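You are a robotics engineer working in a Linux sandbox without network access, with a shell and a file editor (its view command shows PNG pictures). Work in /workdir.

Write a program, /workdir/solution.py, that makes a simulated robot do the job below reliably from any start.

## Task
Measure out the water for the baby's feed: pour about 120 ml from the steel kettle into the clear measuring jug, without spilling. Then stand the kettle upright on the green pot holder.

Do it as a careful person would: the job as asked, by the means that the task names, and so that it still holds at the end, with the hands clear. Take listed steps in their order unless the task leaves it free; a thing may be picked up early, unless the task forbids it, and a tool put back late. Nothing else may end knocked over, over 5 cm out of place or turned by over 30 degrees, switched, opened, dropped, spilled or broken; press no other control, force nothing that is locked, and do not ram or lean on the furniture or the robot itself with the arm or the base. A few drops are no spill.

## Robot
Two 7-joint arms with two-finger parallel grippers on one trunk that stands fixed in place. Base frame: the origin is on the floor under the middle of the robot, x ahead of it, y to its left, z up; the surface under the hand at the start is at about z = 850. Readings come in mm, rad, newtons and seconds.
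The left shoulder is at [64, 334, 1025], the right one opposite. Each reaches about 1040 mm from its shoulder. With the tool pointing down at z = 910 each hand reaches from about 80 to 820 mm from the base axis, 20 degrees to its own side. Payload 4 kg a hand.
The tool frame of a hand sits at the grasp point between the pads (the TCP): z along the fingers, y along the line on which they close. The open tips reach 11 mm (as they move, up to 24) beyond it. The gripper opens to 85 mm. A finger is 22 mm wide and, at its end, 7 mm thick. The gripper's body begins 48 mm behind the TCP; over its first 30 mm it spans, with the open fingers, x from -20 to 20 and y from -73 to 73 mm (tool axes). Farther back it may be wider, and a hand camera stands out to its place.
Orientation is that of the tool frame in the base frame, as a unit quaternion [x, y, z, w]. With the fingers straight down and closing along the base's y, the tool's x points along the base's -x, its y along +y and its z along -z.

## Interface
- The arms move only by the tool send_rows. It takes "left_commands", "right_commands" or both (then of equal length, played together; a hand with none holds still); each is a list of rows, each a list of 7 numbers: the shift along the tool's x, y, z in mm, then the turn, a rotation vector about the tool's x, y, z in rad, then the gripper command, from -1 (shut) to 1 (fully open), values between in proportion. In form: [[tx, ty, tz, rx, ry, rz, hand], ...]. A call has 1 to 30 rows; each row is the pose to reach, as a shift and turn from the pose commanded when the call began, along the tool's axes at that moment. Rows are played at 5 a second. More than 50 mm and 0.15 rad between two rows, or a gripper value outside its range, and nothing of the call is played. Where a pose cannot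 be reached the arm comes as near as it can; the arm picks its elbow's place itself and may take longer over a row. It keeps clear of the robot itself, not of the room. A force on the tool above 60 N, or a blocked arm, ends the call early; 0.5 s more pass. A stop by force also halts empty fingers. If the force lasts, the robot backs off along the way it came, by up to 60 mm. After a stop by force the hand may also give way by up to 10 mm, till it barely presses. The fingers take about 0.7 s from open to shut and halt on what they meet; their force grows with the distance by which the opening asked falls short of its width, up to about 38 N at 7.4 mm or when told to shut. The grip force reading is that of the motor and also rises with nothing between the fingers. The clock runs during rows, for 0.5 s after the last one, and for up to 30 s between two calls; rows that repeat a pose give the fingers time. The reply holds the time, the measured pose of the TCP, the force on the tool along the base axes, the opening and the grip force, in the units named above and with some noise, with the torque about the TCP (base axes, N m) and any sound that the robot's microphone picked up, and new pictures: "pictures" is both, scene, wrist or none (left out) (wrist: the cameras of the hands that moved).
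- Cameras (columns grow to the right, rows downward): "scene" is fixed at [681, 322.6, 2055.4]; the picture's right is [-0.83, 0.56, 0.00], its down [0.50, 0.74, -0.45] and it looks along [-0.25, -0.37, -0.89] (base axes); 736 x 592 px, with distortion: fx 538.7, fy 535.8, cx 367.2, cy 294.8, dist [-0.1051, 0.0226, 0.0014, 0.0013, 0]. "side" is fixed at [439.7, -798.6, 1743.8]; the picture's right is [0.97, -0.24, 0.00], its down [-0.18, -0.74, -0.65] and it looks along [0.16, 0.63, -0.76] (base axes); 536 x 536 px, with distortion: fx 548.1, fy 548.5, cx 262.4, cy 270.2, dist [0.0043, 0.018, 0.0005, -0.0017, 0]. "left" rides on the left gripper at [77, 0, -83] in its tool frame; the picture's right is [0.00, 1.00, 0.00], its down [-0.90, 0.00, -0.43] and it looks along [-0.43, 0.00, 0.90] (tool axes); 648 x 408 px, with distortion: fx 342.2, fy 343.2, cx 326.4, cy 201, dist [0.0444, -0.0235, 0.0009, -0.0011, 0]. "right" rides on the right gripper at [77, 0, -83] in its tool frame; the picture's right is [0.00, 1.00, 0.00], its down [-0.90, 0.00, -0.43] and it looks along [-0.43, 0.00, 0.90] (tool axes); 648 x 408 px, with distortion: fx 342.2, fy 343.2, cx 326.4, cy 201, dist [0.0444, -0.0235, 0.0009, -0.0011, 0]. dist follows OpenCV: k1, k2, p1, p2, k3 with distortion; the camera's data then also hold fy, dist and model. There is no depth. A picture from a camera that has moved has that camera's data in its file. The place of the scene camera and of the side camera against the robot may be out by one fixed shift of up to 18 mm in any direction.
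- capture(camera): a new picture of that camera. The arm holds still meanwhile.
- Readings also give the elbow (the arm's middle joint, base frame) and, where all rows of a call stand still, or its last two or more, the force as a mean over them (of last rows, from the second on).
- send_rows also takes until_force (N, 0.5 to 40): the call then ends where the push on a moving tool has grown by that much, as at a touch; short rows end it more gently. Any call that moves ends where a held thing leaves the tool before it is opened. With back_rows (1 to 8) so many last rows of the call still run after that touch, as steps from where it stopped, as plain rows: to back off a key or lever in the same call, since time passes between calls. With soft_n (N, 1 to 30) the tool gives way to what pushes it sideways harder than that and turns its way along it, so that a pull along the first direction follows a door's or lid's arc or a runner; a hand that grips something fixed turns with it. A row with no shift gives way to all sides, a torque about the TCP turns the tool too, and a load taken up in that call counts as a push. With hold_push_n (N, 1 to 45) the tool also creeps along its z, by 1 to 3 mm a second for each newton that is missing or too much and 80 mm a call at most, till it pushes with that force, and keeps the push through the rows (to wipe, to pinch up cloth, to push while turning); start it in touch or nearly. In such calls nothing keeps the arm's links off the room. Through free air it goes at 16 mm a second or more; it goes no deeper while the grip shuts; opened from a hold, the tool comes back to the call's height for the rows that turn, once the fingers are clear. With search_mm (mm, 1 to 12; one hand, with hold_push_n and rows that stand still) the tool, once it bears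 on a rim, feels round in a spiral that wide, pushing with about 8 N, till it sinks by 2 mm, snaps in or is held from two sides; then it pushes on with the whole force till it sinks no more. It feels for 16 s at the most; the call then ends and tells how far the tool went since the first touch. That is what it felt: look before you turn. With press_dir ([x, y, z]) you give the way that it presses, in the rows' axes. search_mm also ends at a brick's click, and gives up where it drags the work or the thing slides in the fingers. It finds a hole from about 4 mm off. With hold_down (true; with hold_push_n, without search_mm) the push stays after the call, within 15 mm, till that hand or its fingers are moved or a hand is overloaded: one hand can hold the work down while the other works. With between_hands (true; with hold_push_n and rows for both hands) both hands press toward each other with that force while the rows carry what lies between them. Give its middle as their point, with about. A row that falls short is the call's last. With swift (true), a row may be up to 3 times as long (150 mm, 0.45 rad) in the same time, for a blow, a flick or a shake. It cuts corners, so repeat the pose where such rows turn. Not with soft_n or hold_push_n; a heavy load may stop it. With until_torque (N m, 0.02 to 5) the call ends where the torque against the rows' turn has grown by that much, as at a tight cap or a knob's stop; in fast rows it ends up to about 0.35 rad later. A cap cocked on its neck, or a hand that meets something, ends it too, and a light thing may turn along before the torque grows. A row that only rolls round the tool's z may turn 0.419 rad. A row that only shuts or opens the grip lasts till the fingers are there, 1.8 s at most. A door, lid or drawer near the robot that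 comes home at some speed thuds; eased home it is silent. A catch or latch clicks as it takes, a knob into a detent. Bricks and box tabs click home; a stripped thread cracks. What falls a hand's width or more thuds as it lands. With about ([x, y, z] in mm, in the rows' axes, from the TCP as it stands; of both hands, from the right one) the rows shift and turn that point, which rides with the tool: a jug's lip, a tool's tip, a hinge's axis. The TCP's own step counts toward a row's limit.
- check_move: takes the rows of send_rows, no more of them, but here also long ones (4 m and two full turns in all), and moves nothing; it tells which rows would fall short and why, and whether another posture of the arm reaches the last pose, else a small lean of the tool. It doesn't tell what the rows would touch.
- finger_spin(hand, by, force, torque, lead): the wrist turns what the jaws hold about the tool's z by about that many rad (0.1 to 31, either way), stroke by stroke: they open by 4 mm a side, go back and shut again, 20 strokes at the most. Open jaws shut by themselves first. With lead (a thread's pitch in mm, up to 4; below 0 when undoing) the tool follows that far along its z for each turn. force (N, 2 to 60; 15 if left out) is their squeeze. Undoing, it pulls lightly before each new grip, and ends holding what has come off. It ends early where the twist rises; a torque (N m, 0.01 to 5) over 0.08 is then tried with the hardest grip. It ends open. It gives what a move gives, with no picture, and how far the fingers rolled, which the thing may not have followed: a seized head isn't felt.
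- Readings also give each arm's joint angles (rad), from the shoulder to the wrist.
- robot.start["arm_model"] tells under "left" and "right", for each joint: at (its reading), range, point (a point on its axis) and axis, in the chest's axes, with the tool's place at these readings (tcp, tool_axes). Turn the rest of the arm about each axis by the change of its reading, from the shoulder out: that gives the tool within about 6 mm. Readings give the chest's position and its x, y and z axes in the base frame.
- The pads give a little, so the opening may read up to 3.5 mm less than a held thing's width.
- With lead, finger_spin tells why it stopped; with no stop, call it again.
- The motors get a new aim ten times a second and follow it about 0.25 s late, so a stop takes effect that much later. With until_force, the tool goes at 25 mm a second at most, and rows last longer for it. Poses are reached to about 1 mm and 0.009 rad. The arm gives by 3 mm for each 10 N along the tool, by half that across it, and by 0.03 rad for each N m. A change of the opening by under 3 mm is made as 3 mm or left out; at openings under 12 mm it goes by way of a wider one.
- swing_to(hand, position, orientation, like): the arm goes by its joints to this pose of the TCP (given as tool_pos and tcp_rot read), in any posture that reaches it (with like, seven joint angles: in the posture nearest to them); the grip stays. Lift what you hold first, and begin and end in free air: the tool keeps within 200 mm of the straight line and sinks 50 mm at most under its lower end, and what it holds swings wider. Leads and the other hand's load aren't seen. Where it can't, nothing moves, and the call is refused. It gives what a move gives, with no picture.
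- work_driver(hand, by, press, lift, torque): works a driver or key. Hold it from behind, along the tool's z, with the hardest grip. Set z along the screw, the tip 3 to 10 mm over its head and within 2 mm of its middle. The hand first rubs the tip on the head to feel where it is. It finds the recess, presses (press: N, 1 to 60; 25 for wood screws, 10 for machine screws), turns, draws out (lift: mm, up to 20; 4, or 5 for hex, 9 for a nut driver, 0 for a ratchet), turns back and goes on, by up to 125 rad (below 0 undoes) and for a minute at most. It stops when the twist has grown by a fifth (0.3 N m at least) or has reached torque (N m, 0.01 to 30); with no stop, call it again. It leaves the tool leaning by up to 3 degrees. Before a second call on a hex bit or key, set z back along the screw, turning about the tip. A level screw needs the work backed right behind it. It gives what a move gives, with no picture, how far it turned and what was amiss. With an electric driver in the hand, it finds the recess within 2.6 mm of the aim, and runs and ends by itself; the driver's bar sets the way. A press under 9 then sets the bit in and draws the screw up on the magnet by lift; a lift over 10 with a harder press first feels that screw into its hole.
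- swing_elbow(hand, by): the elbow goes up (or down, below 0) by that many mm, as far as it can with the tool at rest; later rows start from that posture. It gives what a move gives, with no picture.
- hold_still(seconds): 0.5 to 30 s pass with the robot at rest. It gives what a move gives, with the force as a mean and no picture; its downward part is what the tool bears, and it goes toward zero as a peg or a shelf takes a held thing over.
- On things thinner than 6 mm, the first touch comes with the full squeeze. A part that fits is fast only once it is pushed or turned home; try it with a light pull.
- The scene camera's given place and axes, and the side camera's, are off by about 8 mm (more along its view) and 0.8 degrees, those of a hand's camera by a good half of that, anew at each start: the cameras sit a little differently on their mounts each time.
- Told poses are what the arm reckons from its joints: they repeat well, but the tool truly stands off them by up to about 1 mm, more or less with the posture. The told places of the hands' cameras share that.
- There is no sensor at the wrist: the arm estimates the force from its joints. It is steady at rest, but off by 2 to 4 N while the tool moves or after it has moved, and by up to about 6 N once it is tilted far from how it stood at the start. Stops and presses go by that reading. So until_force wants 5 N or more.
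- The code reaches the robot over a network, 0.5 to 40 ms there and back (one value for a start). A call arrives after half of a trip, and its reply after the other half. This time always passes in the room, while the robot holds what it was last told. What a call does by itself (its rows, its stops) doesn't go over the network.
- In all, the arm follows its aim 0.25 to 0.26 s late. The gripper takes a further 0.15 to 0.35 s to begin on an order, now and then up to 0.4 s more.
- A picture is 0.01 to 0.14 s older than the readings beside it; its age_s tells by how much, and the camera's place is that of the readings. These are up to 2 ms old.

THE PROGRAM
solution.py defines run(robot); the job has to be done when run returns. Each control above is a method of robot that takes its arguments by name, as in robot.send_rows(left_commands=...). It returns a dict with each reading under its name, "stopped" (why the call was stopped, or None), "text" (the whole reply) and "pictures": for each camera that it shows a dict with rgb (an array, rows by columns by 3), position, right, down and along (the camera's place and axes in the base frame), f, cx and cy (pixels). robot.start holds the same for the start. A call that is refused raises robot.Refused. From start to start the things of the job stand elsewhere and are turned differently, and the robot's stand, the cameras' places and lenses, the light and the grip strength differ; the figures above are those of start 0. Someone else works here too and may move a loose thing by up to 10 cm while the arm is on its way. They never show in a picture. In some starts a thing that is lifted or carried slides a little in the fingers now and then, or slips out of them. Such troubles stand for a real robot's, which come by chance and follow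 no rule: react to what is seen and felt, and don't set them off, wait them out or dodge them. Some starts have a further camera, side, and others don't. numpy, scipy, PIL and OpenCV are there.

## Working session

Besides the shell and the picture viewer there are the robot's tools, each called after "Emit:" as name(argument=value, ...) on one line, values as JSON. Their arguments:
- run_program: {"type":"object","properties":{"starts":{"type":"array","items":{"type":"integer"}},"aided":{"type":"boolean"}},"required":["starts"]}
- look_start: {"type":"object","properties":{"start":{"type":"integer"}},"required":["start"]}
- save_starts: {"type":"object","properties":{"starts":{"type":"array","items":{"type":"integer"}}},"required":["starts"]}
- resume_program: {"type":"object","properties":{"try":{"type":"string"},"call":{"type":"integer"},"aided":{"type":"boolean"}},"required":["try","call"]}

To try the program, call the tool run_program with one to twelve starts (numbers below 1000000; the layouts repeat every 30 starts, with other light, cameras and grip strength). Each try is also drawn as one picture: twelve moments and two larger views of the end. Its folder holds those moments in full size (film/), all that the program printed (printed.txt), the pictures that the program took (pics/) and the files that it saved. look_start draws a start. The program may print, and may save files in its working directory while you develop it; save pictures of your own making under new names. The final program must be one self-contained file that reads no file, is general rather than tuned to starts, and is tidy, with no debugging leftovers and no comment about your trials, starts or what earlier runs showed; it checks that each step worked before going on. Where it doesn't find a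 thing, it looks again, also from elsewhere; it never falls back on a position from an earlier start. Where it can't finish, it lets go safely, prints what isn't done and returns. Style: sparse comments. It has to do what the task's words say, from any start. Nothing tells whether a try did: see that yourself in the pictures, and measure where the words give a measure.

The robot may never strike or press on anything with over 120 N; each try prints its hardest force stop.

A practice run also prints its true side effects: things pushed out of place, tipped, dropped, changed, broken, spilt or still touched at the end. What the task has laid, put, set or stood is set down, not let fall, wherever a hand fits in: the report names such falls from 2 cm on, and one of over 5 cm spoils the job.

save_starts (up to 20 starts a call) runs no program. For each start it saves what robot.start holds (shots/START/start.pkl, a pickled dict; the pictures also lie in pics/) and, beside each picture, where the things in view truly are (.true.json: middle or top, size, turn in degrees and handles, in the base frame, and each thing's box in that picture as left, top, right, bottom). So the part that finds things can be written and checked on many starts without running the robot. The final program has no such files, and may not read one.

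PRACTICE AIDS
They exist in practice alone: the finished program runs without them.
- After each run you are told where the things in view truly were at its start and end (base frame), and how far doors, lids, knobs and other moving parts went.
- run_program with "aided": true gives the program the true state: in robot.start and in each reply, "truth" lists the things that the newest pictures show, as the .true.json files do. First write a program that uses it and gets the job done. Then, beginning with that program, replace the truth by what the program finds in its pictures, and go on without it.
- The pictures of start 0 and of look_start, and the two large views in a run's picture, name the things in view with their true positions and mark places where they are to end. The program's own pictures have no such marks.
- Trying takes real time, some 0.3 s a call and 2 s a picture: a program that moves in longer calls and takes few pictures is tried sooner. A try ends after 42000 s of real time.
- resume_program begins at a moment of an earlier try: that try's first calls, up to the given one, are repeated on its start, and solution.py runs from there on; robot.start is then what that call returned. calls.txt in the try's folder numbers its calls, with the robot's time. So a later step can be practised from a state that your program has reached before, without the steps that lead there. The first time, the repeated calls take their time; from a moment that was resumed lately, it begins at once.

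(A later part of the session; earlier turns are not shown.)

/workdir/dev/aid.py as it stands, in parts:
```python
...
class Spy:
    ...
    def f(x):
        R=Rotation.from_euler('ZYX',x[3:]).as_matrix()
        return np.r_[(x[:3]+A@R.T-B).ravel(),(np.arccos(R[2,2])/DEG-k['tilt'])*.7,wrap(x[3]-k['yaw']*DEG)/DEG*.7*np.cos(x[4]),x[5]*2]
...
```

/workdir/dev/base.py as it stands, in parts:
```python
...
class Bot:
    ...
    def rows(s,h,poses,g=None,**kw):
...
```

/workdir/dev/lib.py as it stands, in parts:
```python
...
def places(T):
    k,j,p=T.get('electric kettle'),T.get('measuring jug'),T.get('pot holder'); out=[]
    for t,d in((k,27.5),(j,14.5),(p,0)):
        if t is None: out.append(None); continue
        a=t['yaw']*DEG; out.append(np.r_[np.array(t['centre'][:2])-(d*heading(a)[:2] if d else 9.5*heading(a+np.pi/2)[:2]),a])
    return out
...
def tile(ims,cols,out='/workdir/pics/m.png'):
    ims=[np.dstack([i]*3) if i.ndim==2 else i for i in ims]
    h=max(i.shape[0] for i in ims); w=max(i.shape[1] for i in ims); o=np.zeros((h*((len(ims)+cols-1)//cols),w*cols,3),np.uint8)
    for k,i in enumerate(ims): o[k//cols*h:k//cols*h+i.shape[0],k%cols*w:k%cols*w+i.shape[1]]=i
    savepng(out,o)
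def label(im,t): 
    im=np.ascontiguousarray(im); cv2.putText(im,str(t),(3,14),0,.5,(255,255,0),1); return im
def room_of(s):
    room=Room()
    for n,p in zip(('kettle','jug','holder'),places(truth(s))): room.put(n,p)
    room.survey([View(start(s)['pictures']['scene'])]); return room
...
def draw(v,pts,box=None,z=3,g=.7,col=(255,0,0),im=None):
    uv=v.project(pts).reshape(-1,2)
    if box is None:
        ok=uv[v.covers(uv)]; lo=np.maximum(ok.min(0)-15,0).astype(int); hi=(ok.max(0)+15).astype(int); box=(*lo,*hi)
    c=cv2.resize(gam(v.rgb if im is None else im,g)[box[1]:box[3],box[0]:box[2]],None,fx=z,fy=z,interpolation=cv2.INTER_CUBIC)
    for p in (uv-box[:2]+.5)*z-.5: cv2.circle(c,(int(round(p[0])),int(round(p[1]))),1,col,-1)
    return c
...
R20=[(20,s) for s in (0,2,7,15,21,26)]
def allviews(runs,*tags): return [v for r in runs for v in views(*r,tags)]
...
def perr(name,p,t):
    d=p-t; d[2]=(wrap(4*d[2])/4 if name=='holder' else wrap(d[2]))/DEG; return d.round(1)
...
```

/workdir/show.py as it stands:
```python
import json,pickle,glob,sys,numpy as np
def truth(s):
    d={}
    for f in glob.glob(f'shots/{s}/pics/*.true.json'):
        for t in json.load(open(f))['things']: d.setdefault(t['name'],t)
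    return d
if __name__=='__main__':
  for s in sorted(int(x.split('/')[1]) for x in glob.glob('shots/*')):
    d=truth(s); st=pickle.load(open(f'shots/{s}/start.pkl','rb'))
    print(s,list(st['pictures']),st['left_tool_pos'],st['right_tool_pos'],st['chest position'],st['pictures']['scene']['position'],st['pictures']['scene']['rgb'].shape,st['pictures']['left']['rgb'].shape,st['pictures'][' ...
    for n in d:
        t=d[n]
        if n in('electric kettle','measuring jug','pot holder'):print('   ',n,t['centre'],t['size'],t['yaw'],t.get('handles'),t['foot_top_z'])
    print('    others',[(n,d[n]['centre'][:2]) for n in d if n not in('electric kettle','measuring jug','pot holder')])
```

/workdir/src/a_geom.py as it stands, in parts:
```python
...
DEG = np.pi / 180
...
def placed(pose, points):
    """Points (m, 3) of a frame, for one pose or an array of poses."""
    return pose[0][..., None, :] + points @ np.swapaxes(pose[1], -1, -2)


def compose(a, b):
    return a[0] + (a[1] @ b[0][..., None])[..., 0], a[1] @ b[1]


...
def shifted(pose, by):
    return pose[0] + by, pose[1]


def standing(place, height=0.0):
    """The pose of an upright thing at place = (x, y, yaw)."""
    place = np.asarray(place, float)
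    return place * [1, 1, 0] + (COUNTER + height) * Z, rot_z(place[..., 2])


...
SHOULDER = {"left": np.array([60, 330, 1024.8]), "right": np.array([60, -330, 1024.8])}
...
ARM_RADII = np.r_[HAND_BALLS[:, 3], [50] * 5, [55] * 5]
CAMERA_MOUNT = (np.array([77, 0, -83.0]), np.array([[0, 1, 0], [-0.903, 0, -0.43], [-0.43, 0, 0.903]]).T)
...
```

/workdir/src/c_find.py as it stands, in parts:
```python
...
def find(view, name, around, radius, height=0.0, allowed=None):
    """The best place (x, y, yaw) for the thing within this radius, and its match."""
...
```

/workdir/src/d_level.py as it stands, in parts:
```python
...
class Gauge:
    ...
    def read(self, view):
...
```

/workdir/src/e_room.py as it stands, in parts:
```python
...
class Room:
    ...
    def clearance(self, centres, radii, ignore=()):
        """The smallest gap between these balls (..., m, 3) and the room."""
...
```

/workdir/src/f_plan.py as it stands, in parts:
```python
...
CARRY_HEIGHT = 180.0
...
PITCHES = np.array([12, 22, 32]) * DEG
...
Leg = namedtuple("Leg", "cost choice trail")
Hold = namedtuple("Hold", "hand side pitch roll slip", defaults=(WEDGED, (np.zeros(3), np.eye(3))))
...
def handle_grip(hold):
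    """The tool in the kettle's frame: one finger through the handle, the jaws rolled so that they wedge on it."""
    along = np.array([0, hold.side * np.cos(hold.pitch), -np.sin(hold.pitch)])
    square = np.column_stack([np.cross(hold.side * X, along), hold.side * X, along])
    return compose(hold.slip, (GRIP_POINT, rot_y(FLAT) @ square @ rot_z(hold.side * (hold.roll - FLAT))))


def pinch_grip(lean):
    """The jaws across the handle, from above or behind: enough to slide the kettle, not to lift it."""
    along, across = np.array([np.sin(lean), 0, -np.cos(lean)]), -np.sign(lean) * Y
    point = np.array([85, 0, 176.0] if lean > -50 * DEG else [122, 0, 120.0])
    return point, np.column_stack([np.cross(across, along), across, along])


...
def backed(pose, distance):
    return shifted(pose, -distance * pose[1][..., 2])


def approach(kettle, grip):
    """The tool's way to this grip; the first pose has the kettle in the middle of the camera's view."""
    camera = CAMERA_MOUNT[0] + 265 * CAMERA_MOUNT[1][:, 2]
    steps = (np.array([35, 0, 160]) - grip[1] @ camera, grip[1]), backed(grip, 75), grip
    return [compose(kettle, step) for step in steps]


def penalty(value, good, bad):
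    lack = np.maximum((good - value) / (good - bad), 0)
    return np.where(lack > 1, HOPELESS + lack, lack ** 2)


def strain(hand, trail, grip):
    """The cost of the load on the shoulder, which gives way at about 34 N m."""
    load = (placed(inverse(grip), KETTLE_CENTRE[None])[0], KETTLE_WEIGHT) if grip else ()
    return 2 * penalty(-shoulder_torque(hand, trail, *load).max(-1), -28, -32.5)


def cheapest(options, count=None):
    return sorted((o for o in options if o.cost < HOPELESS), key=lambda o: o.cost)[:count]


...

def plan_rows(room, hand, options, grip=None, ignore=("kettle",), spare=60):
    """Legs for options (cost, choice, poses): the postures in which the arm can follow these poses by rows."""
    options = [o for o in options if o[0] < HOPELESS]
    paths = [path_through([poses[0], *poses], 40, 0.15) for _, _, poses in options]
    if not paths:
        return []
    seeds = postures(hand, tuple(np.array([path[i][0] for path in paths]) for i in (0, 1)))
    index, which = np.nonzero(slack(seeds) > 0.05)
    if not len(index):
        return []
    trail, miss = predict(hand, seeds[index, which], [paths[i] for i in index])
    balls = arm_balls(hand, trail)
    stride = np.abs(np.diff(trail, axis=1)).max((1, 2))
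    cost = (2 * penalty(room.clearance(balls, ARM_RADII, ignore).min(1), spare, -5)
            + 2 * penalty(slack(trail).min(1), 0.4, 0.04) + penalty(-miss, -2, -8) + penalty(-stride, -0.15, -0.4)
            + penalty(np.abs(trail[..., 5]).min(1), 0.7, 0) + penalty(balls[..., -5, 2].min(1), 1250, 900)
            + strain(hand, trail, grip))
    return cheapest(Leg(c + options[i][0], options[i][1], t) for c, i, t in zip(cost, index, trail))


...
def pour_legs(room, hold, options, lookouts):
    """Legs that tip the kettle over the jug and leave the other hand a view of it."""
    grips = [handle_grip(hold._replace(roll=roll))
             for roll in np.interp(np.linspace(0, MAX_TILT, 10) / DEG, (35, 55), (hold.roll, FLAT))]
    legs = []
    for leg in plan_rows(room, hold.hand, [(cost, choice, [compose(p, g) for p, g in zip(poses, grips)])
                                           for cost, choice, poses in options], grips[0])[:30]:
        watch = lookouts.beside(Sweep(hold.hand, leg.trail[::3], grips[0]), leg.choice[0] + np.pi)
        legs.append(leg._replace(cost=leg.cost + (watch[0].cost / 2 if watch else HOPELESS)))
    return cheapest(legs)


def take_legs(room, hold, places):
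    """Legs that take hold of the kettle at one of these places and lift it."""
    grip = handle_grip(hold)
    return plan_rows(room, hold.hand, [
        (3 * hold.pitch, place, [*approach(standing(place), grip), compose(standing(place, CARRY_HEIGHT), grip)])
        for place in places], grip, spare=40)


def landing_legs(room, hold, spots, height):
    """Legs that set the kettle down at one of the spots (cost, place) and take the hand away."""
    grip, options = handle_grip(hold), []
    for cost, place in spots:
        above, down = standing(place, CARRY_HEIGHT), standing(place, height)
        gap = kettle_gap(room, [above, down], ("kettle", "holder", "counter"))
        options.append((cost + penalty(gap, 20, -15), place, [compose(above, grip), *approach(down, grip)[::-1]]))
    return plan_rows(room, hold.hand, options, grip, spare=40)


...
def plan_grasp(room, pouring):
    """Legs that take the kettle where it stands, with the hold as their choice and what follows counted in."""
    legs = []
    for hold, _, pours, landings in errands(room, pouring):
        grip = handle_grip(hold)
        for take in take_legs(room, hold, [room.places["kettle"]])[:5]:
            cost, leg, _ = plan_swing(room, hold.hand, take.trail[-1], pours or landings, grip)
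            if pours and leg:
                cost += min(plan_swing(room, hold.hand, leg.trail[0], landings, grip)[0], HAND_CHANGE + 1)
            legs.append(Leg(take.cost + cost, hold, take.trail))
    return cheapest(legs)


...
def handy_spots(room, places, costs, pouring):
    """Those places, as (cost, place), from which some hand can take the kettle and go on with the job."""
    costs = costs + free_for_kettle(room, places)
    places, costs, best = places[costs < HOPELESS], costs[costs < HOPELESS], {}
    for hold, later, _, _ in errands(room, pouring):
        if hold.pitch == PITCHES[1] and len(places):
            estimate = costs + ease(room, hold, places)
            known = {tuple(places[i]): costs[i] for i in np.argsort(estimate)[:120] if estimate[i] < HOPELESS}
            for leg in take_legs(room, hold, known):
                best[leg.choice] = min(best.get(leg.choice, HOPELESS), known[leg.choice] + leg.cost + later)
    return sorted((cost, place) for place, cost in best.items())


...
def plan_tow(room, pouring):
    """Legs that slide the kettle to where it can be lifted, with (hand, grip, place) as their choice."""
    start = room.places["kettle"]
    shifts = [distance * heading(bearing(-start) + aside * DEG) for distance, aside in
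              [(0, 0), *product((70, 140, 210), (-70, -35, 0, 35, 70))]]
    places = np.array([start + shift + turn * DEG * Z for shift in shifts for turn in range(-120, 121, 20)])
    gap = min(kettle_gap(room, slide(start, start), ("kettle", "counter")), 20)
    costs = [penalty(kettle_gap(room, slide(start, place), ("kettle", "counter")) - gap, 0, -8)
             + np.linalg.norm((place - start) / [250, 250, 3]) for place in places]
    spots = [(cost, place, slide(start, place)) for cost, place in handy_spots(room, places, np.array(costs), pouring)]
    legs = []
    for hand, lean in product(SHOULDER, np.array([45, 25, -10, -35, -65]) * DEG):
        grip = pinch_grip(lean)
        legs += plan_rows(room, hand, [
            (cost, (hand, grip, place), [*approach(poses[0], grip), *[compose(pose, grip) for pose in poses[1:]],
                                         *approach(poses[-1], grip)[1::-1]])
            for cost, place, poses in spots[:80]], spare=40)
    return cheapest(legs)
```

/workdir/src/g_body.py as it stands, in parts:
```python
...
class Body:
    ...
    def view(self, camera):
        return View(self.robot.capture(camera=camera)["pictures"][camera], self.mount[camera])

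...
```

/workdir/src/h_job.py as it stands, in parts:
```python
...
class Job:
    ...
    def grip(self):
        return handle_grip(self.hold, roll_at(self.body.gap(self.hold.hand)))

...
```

```bash
cd /workdir && export OMP_NUM_THREADS=1 && python - <<'E'
p='src/f_plan.py'; s=open(p).read()
s=s.replace('''def plan_rows(room, hand, options, grip=None, ignore=("kettle",), spare=60):
    """Legs for options (cost, choice, poses): the postures in which the arm can follow these poses by rows."""''','''def plan_rows(room, hand, options, grip=None, loaded=slice(None), spare=40):
    """Legs for options (cost, choice, poses): the postures in which the arm can follow these poses by rows."""''')
s=s.replace('''room.clearance(balls, ARM_RADII, ignore).min(1), spare, -5)''','''room.clearance(balls, ARM_RADII, ("kettle",)).min(1), spare, -5)''')
s=s.replace('''            + strain(hand, trail, grip))
    return cheapest(Leg(c + options''','''            + np.maximum(strain(hand, trail, None), strain(hand, trail[:, loaded], grip)))
    return cheapest(Leg(c + options''')
s=s.replace('''for cost, choice, poses in options], grips[0])[:30]''','''for cost, choice, poses in options], grips[0], spare=60)[:30]''')
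s=s.replace('''        for place in places], grip, spare=40)''','''        for place in places], grip, slice(-1, None))''')
s=s.replace('''    return plan_rows(room, hold.hand, options, grip, spare=40)''','''    return plan_rows(room, hold.hand, options, grip, slice(1))''')
s=s.replace('''for cost, place, poses in spots[:80]], spare=40)''','''for cost, place, poses in spots[:80]])''')
open(p,'w').write(s)
E
(python /tmp/pl.py 0 > /tmp/pl0.txt & python /tmp/pl.py 1 > /tmp/pl1.txt; wait); sort -n /tmp/pl0.txt /tmp/pl1.txt
```

```text
 0 K [ 722. -319.] -14: look 0.0/0.0/0.0 TOW 3.0 right lean 45 to [ 722. -319.] -54; take 3.5 right+1 p12; watch 1.3 d439 e36 a-74 land 1.5 w 0.0 t 7
 1 K [ 875. -273.] -102: look 0.0/0.0/0.0 take 5.7 right+1 p12; watch 0.7 d439 e36 a-14 STAGE 1.7 [600. 220.] 300; take 0.8 left+1 p12; land 0.0 w 99.0 t 4
 2 K [ 730. -326.] 67: look 0.0/0.0/0.0 take 6.5 right-1 p12; watch 1.7 d379 e36 a59 STAGE 1.2 [ 630. -140.] 180; take 1.9 left+1 p22; land 0.0 w 0.0 t 5
 3 K [ 850. -333.] -157: look 0.0/0.0/0.0 take 6.8 right+1 p22; watch 0.7 d439 e36 a14 STAGE 2.2 [ 660. -170.] 225; take 1.5 left+1 p12; land 0.0 w 0.0 t 4
 4 K [ 654. -280.] 74: look 0.0/0.0/0.0 take 3.6 right-1 p12; watch 1.2 d433 e37 a41 land 0.2 w 0.0 t 4
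 5 K [ 785. -275.] 153: look 0.0/0.0/0.0 take 5.5 right-1 p12; watch 1.3 d441 e36 a75 land 1.1 w 0.2 t 3
 6 K [ 829. -161.] -23: look 0.0/0.0/0.0 TOW 3.5 right lean 45 to [ 637. -247.] 76; take 2.8 left-1 p12; watch 0.7 d439 e36 a-15 land 0.0 w 0.0 t 10
 7 K [1013. -334.] -143: look 0.0/0.0/0.0 TOW 5.6 right lean -65 to [ 812. -395.] -123; take 5.5 right+1 p12; watch 0.7 d439 e36 a-14 STAGE 1.9 [600. 190.] 300; take 0.9 left+1 p12; land 0.0 w 99.0 t 9
 8 K [ 897. -273.] -85: look 0.0/0.0/0.0 take 7.9 right+1 p12; watch 0.7 d425 e38 a-15 STAGE 2.6 [ 720. -140.] 225; take 2.4 left+1 p12; land 0.0 w 0.0 t 4
 9 K [ 735. -265.] -162: look 0.0/0.0/0.0 take 6.6 right+1 p22; watch 0.7 d441 e36 a-14 STAGE 1.9 [ 690. -140.] 225; take 1.7 left+1 p22; land 0.0 w 0.0 t 5
10 K [ 660. -149.] -86: look 0.0/0.0/0.0 take 8.0 right+1 p32; watch 0.7 d439 e36 a0 STAGE 1.6 [ 660. -170.] 225; take 1.8 left+1 p12; land 0.0 w 0.0 t 5
11 K [ 795. -200.] 63: look 0.0/0.0/0.0 TOW 3.6 right lean 45 to [ 659. -165.] 83; take 3.4 left-1 p12; watch 0.7 d443 e36 a-2 land 0.0 w 0.0 t 10
12 K [ 795. -336.] -19: look 0.0/0.0/0.0 TOW 2.5 right lean 45 to [ 731. -309.] -58; take 2.8 right+1 p22; watch 0.9 d439 e36 a-59 land 0.4 w 0.0 t 8
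13 K [ 731. -269.] -130: look 0.0/0.0/0.0 take 6.6 right+1 p22; watch 1.6 d439 e36 a-74 land 2.9 w 0.0 t 2
14 K [ 674. -410.] -52: look 0.0/0.0/0.0 take 6.5 right+1 p22; watch 2.0 d440 e42 a-44 land 1.2 w 0.1 t 3
15 K [ 548. -956.] -173: look 0.0/0.0/0.0 take 3.0 right+1 p12; watch 0.7 d448 e35 a-13 land 0.0 w 0.0 t 3
16 K [ 460. -899.] -121: look 0.0/0.0/0.0 take 2.5 right+1 p12; watch 0.7 d439 e36 a-14 land 0.0 w 0.0 t 3
17 K [ 939. -244.] -118: look 0.0/0.0/0.0 take 7.6 right+1 p12; watch 0.7 d428 e37 a-15 STAGE 3.2 [ 630. -290.] 195; take 1.8 left+1 p12; land 0.0 w 0.2 t 4
18 K [ 742. -261.] -121: look 0.0/0.0/0.0 take 5.9 right+1 p12; watch 0.7 d439 e36 a-14 STAGE 3.4 [ 630. -290.] 195; take 2.3 left+1 p12; land 0.0 w 99.0 t 4
19 K [ 587. -852.] 52: look 0.0/0.0/0.0 take 3.5 right-1 p22; watch 1.5 d439 e36 a-59 land 0.0 w 0.0 t 3
20 K [ 726. -309.] 180: look 0.0/0.0/0.0 TOW 3.9 right lean -35 to [ 726. -309.] 160; take 5.1 right-1 p22; watch 2.0 d379 e36 a74 land 0.7 w 0.0 t 10
21 K [ 709. -330.] -7: look 0.0/0.0/0.0 TOW 2.6 right lean 25 to [ 582. -271.] 73; take 2.8 left-1 p22; watch 0.9 d439 e36 a44 land 0.0 w 0.0 t 9
22 K [ 644. -212.] 116: look 0.0/0.0/0.0 NO TOW
23 K [ 742. -225.] 170: look 0.0/0.0/0.0 take 6.6 right-1 p22; watch 1.6 d430 e37 a72 STAGE 1.2 [ 630. -140.] 180; take 1.7 left+1 p22; land 0.0 w 0.0 t 5
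24 K [ 771. -310.] -119: look 0.0/0.0/0.0 take 3.4 right+1 p22; watch 1.3 d437 e36 a-76 land 0.5 w 0.0 t 3
25 K [ 966. -169.] -121: look 0.0/0.0/0.0 NO TOW
26 K [ 606. -283.] -155: look 0.0/0.0/0.0 take 4.5 right+1 p12; watch 0.7 d439 e36 a-29 land 0.7 w 0.0 t 4
27 K [ 805. -317.] 175: look 0.0/0.0/0.0 TOW 3.3 right lean -35 to [ 759. -370.] 195; take 4.9 right+1 p22; watch 0.9 d439 e36 a-44 land 1.3 w 0.0 t 9
28 K [ 718. -369.] 180: look 0.0/0.0/0.0 TOW 2.9 right lean -35 to [ 620. -183.] 220; take 4.3 left+1 p22; watch 2.5 d442 e48 a-60 land 0.0 w 0.0 t 9
29 K [ 855. -316.] -105: look 0.0/0.0/0.0 take 6.1 right+1 p12; watch 0.7 d439 e36 a-15 STAGE 5.3 [ 660. -260.] 195; take 2.5 left+1 p12; land 0.0 w 0.2 t 4
```

```bash
cd /workdir && export OMP_NUM_THREADS=1 && cat > /tmp/d2.py <<'E'
exec(open('/workdir/dev/lib.py').read())
new=approach
def old(kettle,grip):
    if abs(grip[1][1, 2]) > 0.5: steps = shifted(backed(grip, 75), 165 * Z), backed(grip, 75), grip
    else: steps = backed(grip, 150), backed(grip, 50), grip
    return [compose(kettle, step) for step in steps]
def mid(kettle,grip,p=np.array([70,0,170]),d=240,b=60):
    camera = CAMERA_MOUNT[0] + d * CAMERA_MOUNT[1][:, 2]
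    steps = (p - grip[1] @ camera, grip[1]), backed(grip, b), grip
    return [compose(kettle, step) for step in steps]
I=(np.zeros(3),np.eye(3))
for g in [handle_grip(Hold('left',1,p)) for p in PITCHES]+[pinch_grip(l*DEG) for l in (45,25,-10,-35,-65)]:
    print(*[f(I,g)[0][0].round() for f in (old,new,mid)])
for s in map(int,sys.argv[1:]):
    room=room_of(s); print(s,{k:v.round(1) for k,v in room.places.items()})
    for approach in (old,new,mid):
        W=plan_grasp(room,True); T=[] if W else plan_tow(room,True)
        print('  ',approach.__name__,(round(W[0].cost,1),W[0].choice[:3]) if W else None,(round(T[0].cost,1),T[0].choice[0],round(np.arcsin(T[0].choice[1][1][0,2])/DEG),np.round(T[0].choice[2],1)) if T else None)
E
python /tmp/d2.py 22 25 20 27 28
```

```text
[127. -73. 286.] [  52. -146.  226.] [  82. -126.  221.]
[128. -70. 298.] [  54. -132.  250.] [  84. -115.  242.]
[129. -64. 310.] [  56. -114.  271.] [  86. -100.  261.]
[-21.   0. 282.] [-49.   0. 297.] [ -6.   0. 283.]
[ 22.   0. 312.] [  2.   0. 317.] [ 37.   0. 302.]
[111.   0. 324.] [ 26.   0. 320.] [ 67.   0. 306.]
[171.   0. 299.] [ 94.   0. 309.] [125.   0. 295.]
[258.   0. 183.] [161.   0. 260.] [180.   0. 250.]
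22 {'kettle': array([ 644.1, -211.7,    2. ]), 'jug': array([692.7,  97.7,  -1.9]), 'holder': array([626. , 443.2,  -2.1])}
   old (np.float64(9.3), ('right', -1, np.float64(0.5585053606381855))) None
   approach None None
   mid (np.float64(9.2), ('right', -1, np.float64(0.5585053606381855))) None
25 {'kettle': array([ 966.2, -169.4,   -2.1]), 'jug': array([549.8, -18. ,  -0.2]), 'holder': array([603.4, 472. ,  -1.1])}
   old None (np.float64(8.6), 'right', -65, array([ 759.3, -133.2,   -1.8]))
   approach None None
   mid None None
20 {'kettle': array([ 726.5, -309. ,    3.1]), 'jug': array([668.5,  39.8,  -3.1]), 'holder': array([634.5, 258.2,  -2. ])}
   old (np.float64(5.3), ('right', -1, np.float64(0.3839724354387525))) None
   approach None (np.float64(3.9), 'right', -35, array([ 726.5, -309. ,    2.8]))
   mid (np.float64(6.3), ('right', -1, np.float64(0.3839724354387525))) None
27 {'kettle': array([ 805.4, -317.4,    3.1]), 'jug': array([ 437.3, -191.5,   -3. ]), 'holder': array([485. , 276.7,  -0.2])}
   old (np.float64(6.0), ('right', -1, np.float64(0.20943951023931956))) None
   approach None (np.float64(3.3), 'right', -35, array([ 759. , -369.8,    3.4]))
   mid None (np.float64(2.1), 'right', -35, array([ 805.4, -317.4,    3.4]))
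28 {'kettle': array([ 717.5, -369. ,    3.1]), 'jug': array([593.3, 111.9,   1.8]), 'holder': array([607.5, 349.8,  -1.7])}
   old (np.float64(6.5), ('right', 1, np.float64(0.3839724354387525))) None
   approach None (np.float64(2.9), 'right', -35, array([ 619.6, -183.2,    3.8]))
   mid (np.float64(7.0), ('right', 1, np.float64(0.3839724354387525))) None
```

```bash
cd /workdir && export OMP_NUM_THREADS=1 && cat > /tmp/d3.py <<'E'
exec(open('/workdir/dev/lib.py').read())
ims=[]
for v in allviews(R20,'hover'):
    t=places(v.T)[0]; p,m=find(v,'kettle',t+[20,-15,0],130)
    print(v.run,v.cam,perr('kettle',p,t),round(m,2))
    im=draw(v,placed(standing(p),OUTLINES['kettle'].strokes.reshape(-1,3)),(0,0,648,408),1)
    ims.append(label(cv2.resize(im,None,fx=.7,fy=.7),f'{v.run} {m:.2f}'))
tile(ims,4)
E
python /tmp/d3.py
```

```text
(20, 0) right [ 0.  -0.8 -0.3] 0.84
(20, 0) right [-1.1  1.9  1.1] 0.54
(20, 2) right [-1.1 -1.5 -0.6] 0.41
(20, 2) left [ 0.5  0.1 -0.6] 0.56
(20, 7) right [7.1 4.4 0.6] 0.49
(20, 7) right [2.9 0.1 0.6] 0.43
(20, 7) left [0.9 2.8 0.3] 0.52
(20, 15) right [0.4 1.3 0.3] 0.43
(20, 21) right [-2.3  2.1  0. ] 0.66
(20, 21) left [-3.4 -3.3  0.3] 0.58
(20, 26) left [-0.1  2.8  1.1] 0.55
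```

View /workdir/pics/m.png

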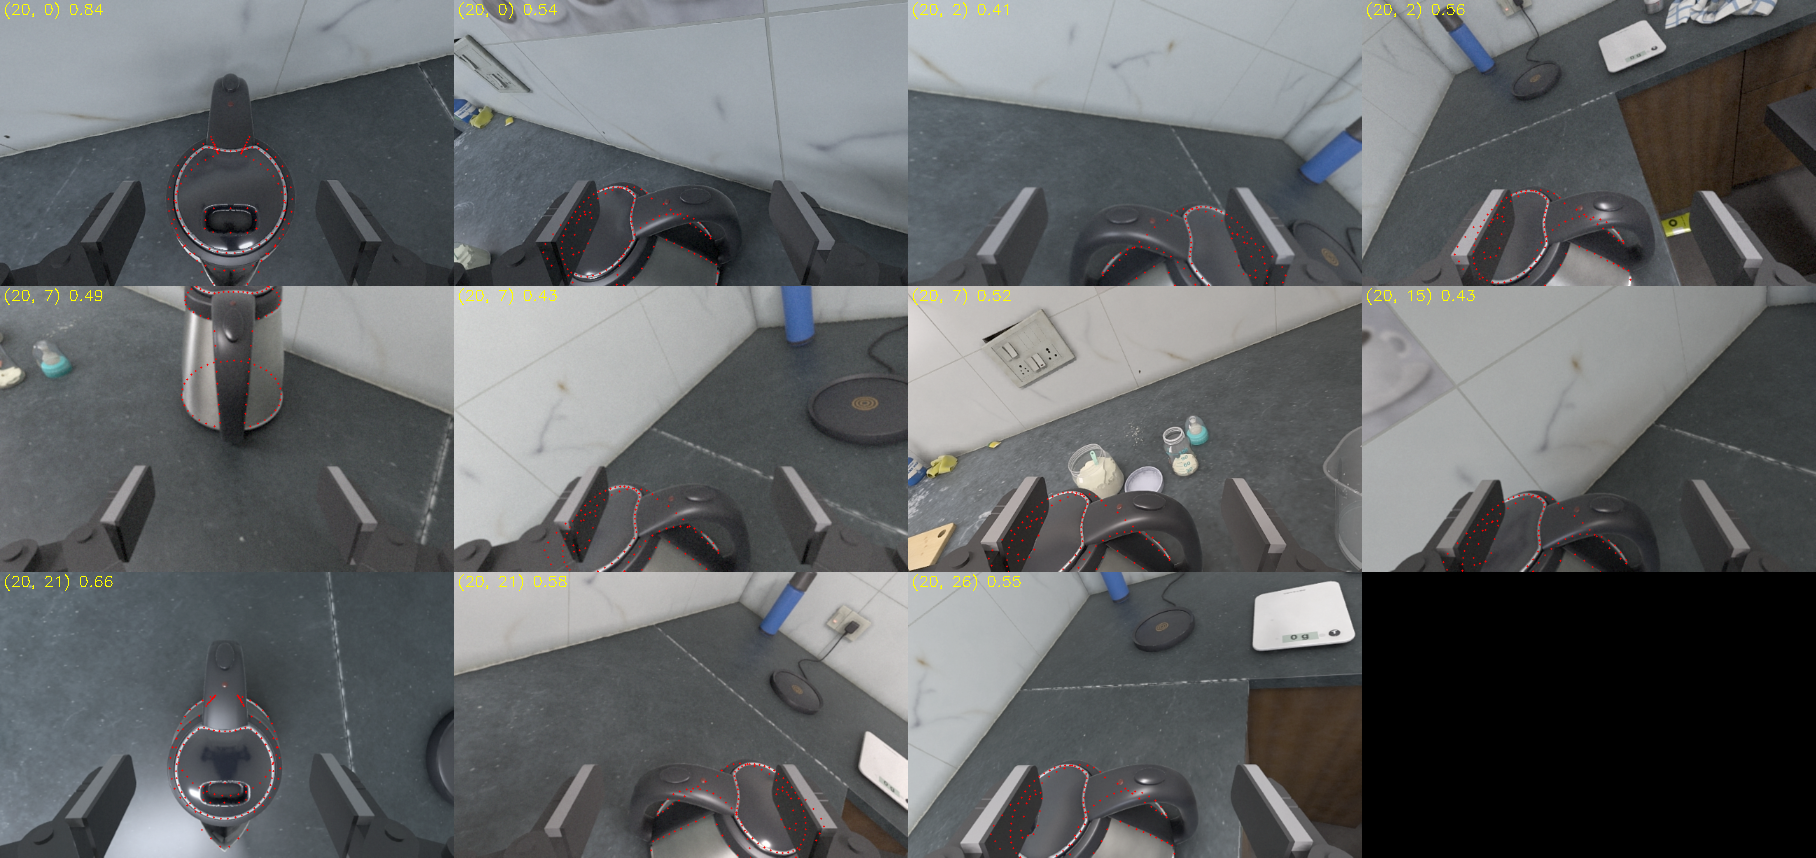

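```bash
cd /workdir && export OMP_NUM_THREADS=1 && python - <<'E'
p='src/f_plan.py'; s=open(p).read()
a=s.index('def approach('); b=s.index('def penalty(')
s=s[:a]+'''def approach(kettle, grip, peek=0.0):
    """The tool's way to this grip; with peek = 1 it begins with the kettle in the middle of the camera's view."""
    before = backed(grip, 75)
    clear = shifted(before, 165 * Z) if abs(grip[1][1, 2]) > 0.5 else backed(grip, 150)
    centred = np.array([35, 0, 160]) - grip[1] @ (CAMERA_MOUNT[0] + 265 * CAMERA_MOUNT[1][:, 2])
    return [compose(kettle, step) for step in (shifted(clear, peek * (centred - clear[0])), before, grip)]


'''+s[b:]
s=s.replace('''def take_legs(room, hold, places):''','''def take_legs(room, hold, places, peeks=(1, 0.5, 0)):''')
s=s.replace('''        (3 * hold.pitch, place, [*approach(standing(place), grip), compose(standing(place, CARRY_HEIGHT), grip)])
        for place in places], grip, slice(-1, None))''','''        (3 * hold.pitch + 1 - peek, place,
         [*approach(standing(place), grip, peek), compose(standing(place, CARRY_HEIGHT), grip)])
        for place, peek in product(places, peeks)], grip, slice(-1, None))''')
s=s.replace('''for take in take_legs(room, hold, [room.places["kettle"]])[:5]:''','''for take in take_legs(room, hold, [room.places["kettle"]])[:8]:''')
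s=s.replace('''for leg in take_legs(room, hold, known):''','''for leg in take_legs(room, hold, known, (0.5,)):''')
s=s.replace('''    for hand, lean in product(SHOULDER, np.array([45, 25, -10, -35, -65]) * DEG):
        grip = pinch_grip(lean)
        legs += plan_rows(room, hand, [
            (cost, (hand, grip, place), [*approach(poses[0], grip), *[compose(pose, grip) for pose in poses[1:]],
                                         *approach(poses[-1], grip)[1::-1]])
            for cost, place, poses in spots[:80]])''','''    for hand, lean, peek in product(SHOULDER, np.array([45, 25, -10, -35, -65]) * DEG, (1, 0)):
        grip = pinch_grip(lean)
        legs += plan_rows(room, hand, [
            (cost + 1 - peek, (hand, grip, place), [*approach(poses[0], grip, peek), *[compose(p, grip) for p in poses[1:]],
                                                    *approach(poses[-1], grip)[1::-1]])
            for cost, place, poses in spots[:80]])''')
open(p,'w').write(s)
E
(python /tmp/pl.py 0 > /tmp/pl0.txt & python /tmp/pl.py 1 > /tmp/pl1.txt; wait); sort -n /tmp/pl0.txt /tmp/pl1.txt
```

```text
 0 K [ 722. -319.] -14: look 0.0/0.0/0.0 TOW 3.5 right lean 45 to [ 658. -291.] -33; take 3.4 right+1 p12; watch 1.3 d439 e36 a-74 land 1.5 w 0.0 t 7
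 1 K [ 875. -273.] -102: look 0.0/0.0/0.0 take 5.7 right+1 p12; watch 0.7 d439 e36 a-14 STAGE 2.0 [600. 160.] 270; take 1.5 left+1 p22; land 0.0 w 99.0 t 4
 2 K [ 730. -326.] 67: look 0.0/0.0/0.0 take 6.5 right-1 p12; watch 1.7 d379 e36 a59 STAGE 1.7 [ 630. -140.] 180; take 1.9 left+1 p22; land 0.0 w 0.0 t 5
 3 K [ 850. -333.] -157: look 0.0/0.0/0.0 take 6.8 right+1 p22; watch 0.7 d439 e36 a14 STAGE 2.3 [ 660. -170.] 225; take 1.3 left+1 p12; land 0.0 w 99.0 t 4
 4 K [ 654. -280.] 74: look 0.0/0.0/0.0 take 3.6 right-1 p12; watch 1.2 d433 e37 a41 land 0.1 w 0.0 t 5
 5 K [ 785. -275.] 153: look 0.0/0.0/0.0 take 5.1 right-1 p22; watch 1.7 d367 e38 a72 land 1.2 w 0.0 t 3
 6 K [ 829. -161.] -23: look 0.0/0.0/0.0 TOW 4.0 right lean 45 to [ 637. -247.] 76; take 2.8 left-1 p12; watch 0.7 d439 e36 a-15 land 0.0 w 0.0 t 10
 7 K [1013. -334.] -143: look 0.0/0.0/0.0 TOW 6.1 right lean -65 to [ 812. -395.] -123; take 5.5 right+1 p12; watch 0.7 d439 e36 a-14 STAGE 2.0 [600. 160.] 285; take 1.2 left+1 p12; land 0.0 w 99.0 t 9
 8 K [ 897. -273.] -85: look 0.0/0.0/0.0 take 7.9 right+1 p12; watch 0.7 d425 e38 a-15 STAGE 2.7 [ 690. -170.] 210; take 1.7 left+1 p12; land 0.0 w 0.0 t 4
 9 K [ 735. -265.] -162: look 0.0/0.0/0.0 take 6.6 right+1 p22; watch 0.7 d441 e36 a-14 STAGE 2.1 [ 690. -140.] 225; take 1.5 left+1 p12; land 0.3 w 99.0 t 5
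10 K [ 660. -149.] -86: look 0.0/0.0/0.0 take 8.0 right+1 p32; watch 0.7 d439 e36 a0 STAGE 2.0 [ 660. -170.] 225; take 1.8 left+1 p12; land 0.0 w 0.0 t 4
11 K [ 795. -200.] 63: look 0.0/0.0/0.0 TOW 4.1 right lean 45 to [ 659. -165.] 83; take 3.4 left-1 p12; watch 0.7 d443 e36 a-2 land 0.0 w 0.0 t 9
12 K [ 795. -336.] -19: look 0.0/0.0/0.0 TOW 3.0 right lean 45 to [ 731. -309.] -58; take 2.8 right+1 p22; watch 0.9 d439 e36 a-59 land 0.4 w 0.0 t 7
13 K [ 731. -269.] -130: look 0.0/0.0/0.0 take 5.4 right+1 p22; watch 1.6 d439 e36 a-74 land 1.7 w 0.0 t 2
14 K [ 674. -410.] -52: look 0.0/0.0/0.0 take 6.5 right+1 p22; watch 2.0 d440 e42 a-44 land 1.2 w 0.1 t 3
15 K [ 548. -956.] -173: look 0.0/0.0/0.0 take 3.0 right+1 p12; watch 0.7 d448 e35 a-13 land 0.0 w 0.0 t 3
16 K [ 460. -899.] -121: look 0.0/0.0/0.0 take 2.5 right+1 p12; watch 0.7 d439 e36 a-14 land 0.0 w 0.0 t 3
17 K [ 939. -244.] -118: look 0.0/0.0/0.0 take 7.6 right+1 p12; watch 0.7 d428 e37 a-15 STAGE 3.3 [ 660. -230.] 210; take 1.8 left+1 p12; land 0.0 w 0.2 t 4
18 K [ 742. -261.] -121: look 0.0/0.0/0.0 take 5.9 right+1 p12; watch 0.7 d439 e36 a-14 STAGE 3.2 [ 660. -230.] 195; take 1.9 left+1 p12; land 0.0 w 99.0 t 4
19 K [ 587. -852.] 52: look 0.0/0.0/0.0 take 3.5 right-1 p22; watch 1.5 d439 e36 a-59 land 0.0 w 0.0 t 2
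20 K [ 726. -309.] 180: look 0.0/0.0/0.0 take 6.3 right-1 p22; watch 2.0 d379 e36 a74 land 0.7 w 0.0 t 3
21 K [ 709. -330.] -7: look 0.0/0.0/0.0 TOW 3.1 right lean 25 to [ 582. -271.] 73; take 2.8 left-1 p22; watch 0.9 d439 e36 a44 land 0.0 w 0.0 t 9
22 K [ 644. -212.] 116: look 0.0/0.0/0.0 take 10.1 right-1 p32; watch 2.9 d441 e36 a105 STAGE 1.9 [ 690. -140.] 180; take 1.7 left+1 p12; land 0.0 w 0.0 t 4
23 K [ 742. -225.] 170: look 0.0/0.0/0.0 take 6.5 right-1 p22; watch 1.6 d430 e37 a72 STAGE 1.7 [ 630. -140.] 195; take 1.5 left+1 p12; land 0.2 w 0.0 t 5
24 K [ 771. -310.] -119: look 0.0/0.0/0.0 take 2.9 right+1 p22; watch 1.3 d437 e36 a-76 land 0.0 w 0.0 t 3
25 K [ 966. -169.] -121: look 0.0/0.0/0.0 TOW 10.1 right lean -65 to [ 759. -133.] -101; take 5.8 right+1 p12; watch 0.7 d439 e36 a-15 STAGE 3.5 [ 660. -230.] 210; take 2.0 left+1 p12; land 0.0 w 99.0 t 9
26 K [ 606. -283.] -155: look 0.0/0.0/0.0 take 4.5 right+1 p12; watch 0.7 d439 e36 a-29 land 0.7 w 0.0 t 4
27 K [ 805. -317.] 175: look 0.0/0.0/0.0 take 7.0 right-1 p12; watch 1.0 d441 e36 a60 land 0.0 w 0.0 t 3
28 K [ 718. -369.] 180: look 0.0/0.0/0.0 take 7.4 right+1 p22; watch 0.7 d439 e36 a0 STAGE 1.7 [660. -80.] 239; take 1.6 left+1 p22; land 0.0 w 0.0 t 5
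29 K [ 855. -316.] -105: look 0.0/0.0/0.0 take 6.1 right+1 p12; watch 0.7 d439 e36 a-15 STAGE 4.4 [ 660. -260.] 195; take 2.5 left+1 p12; land 0.0 w 0.2 t 4
```

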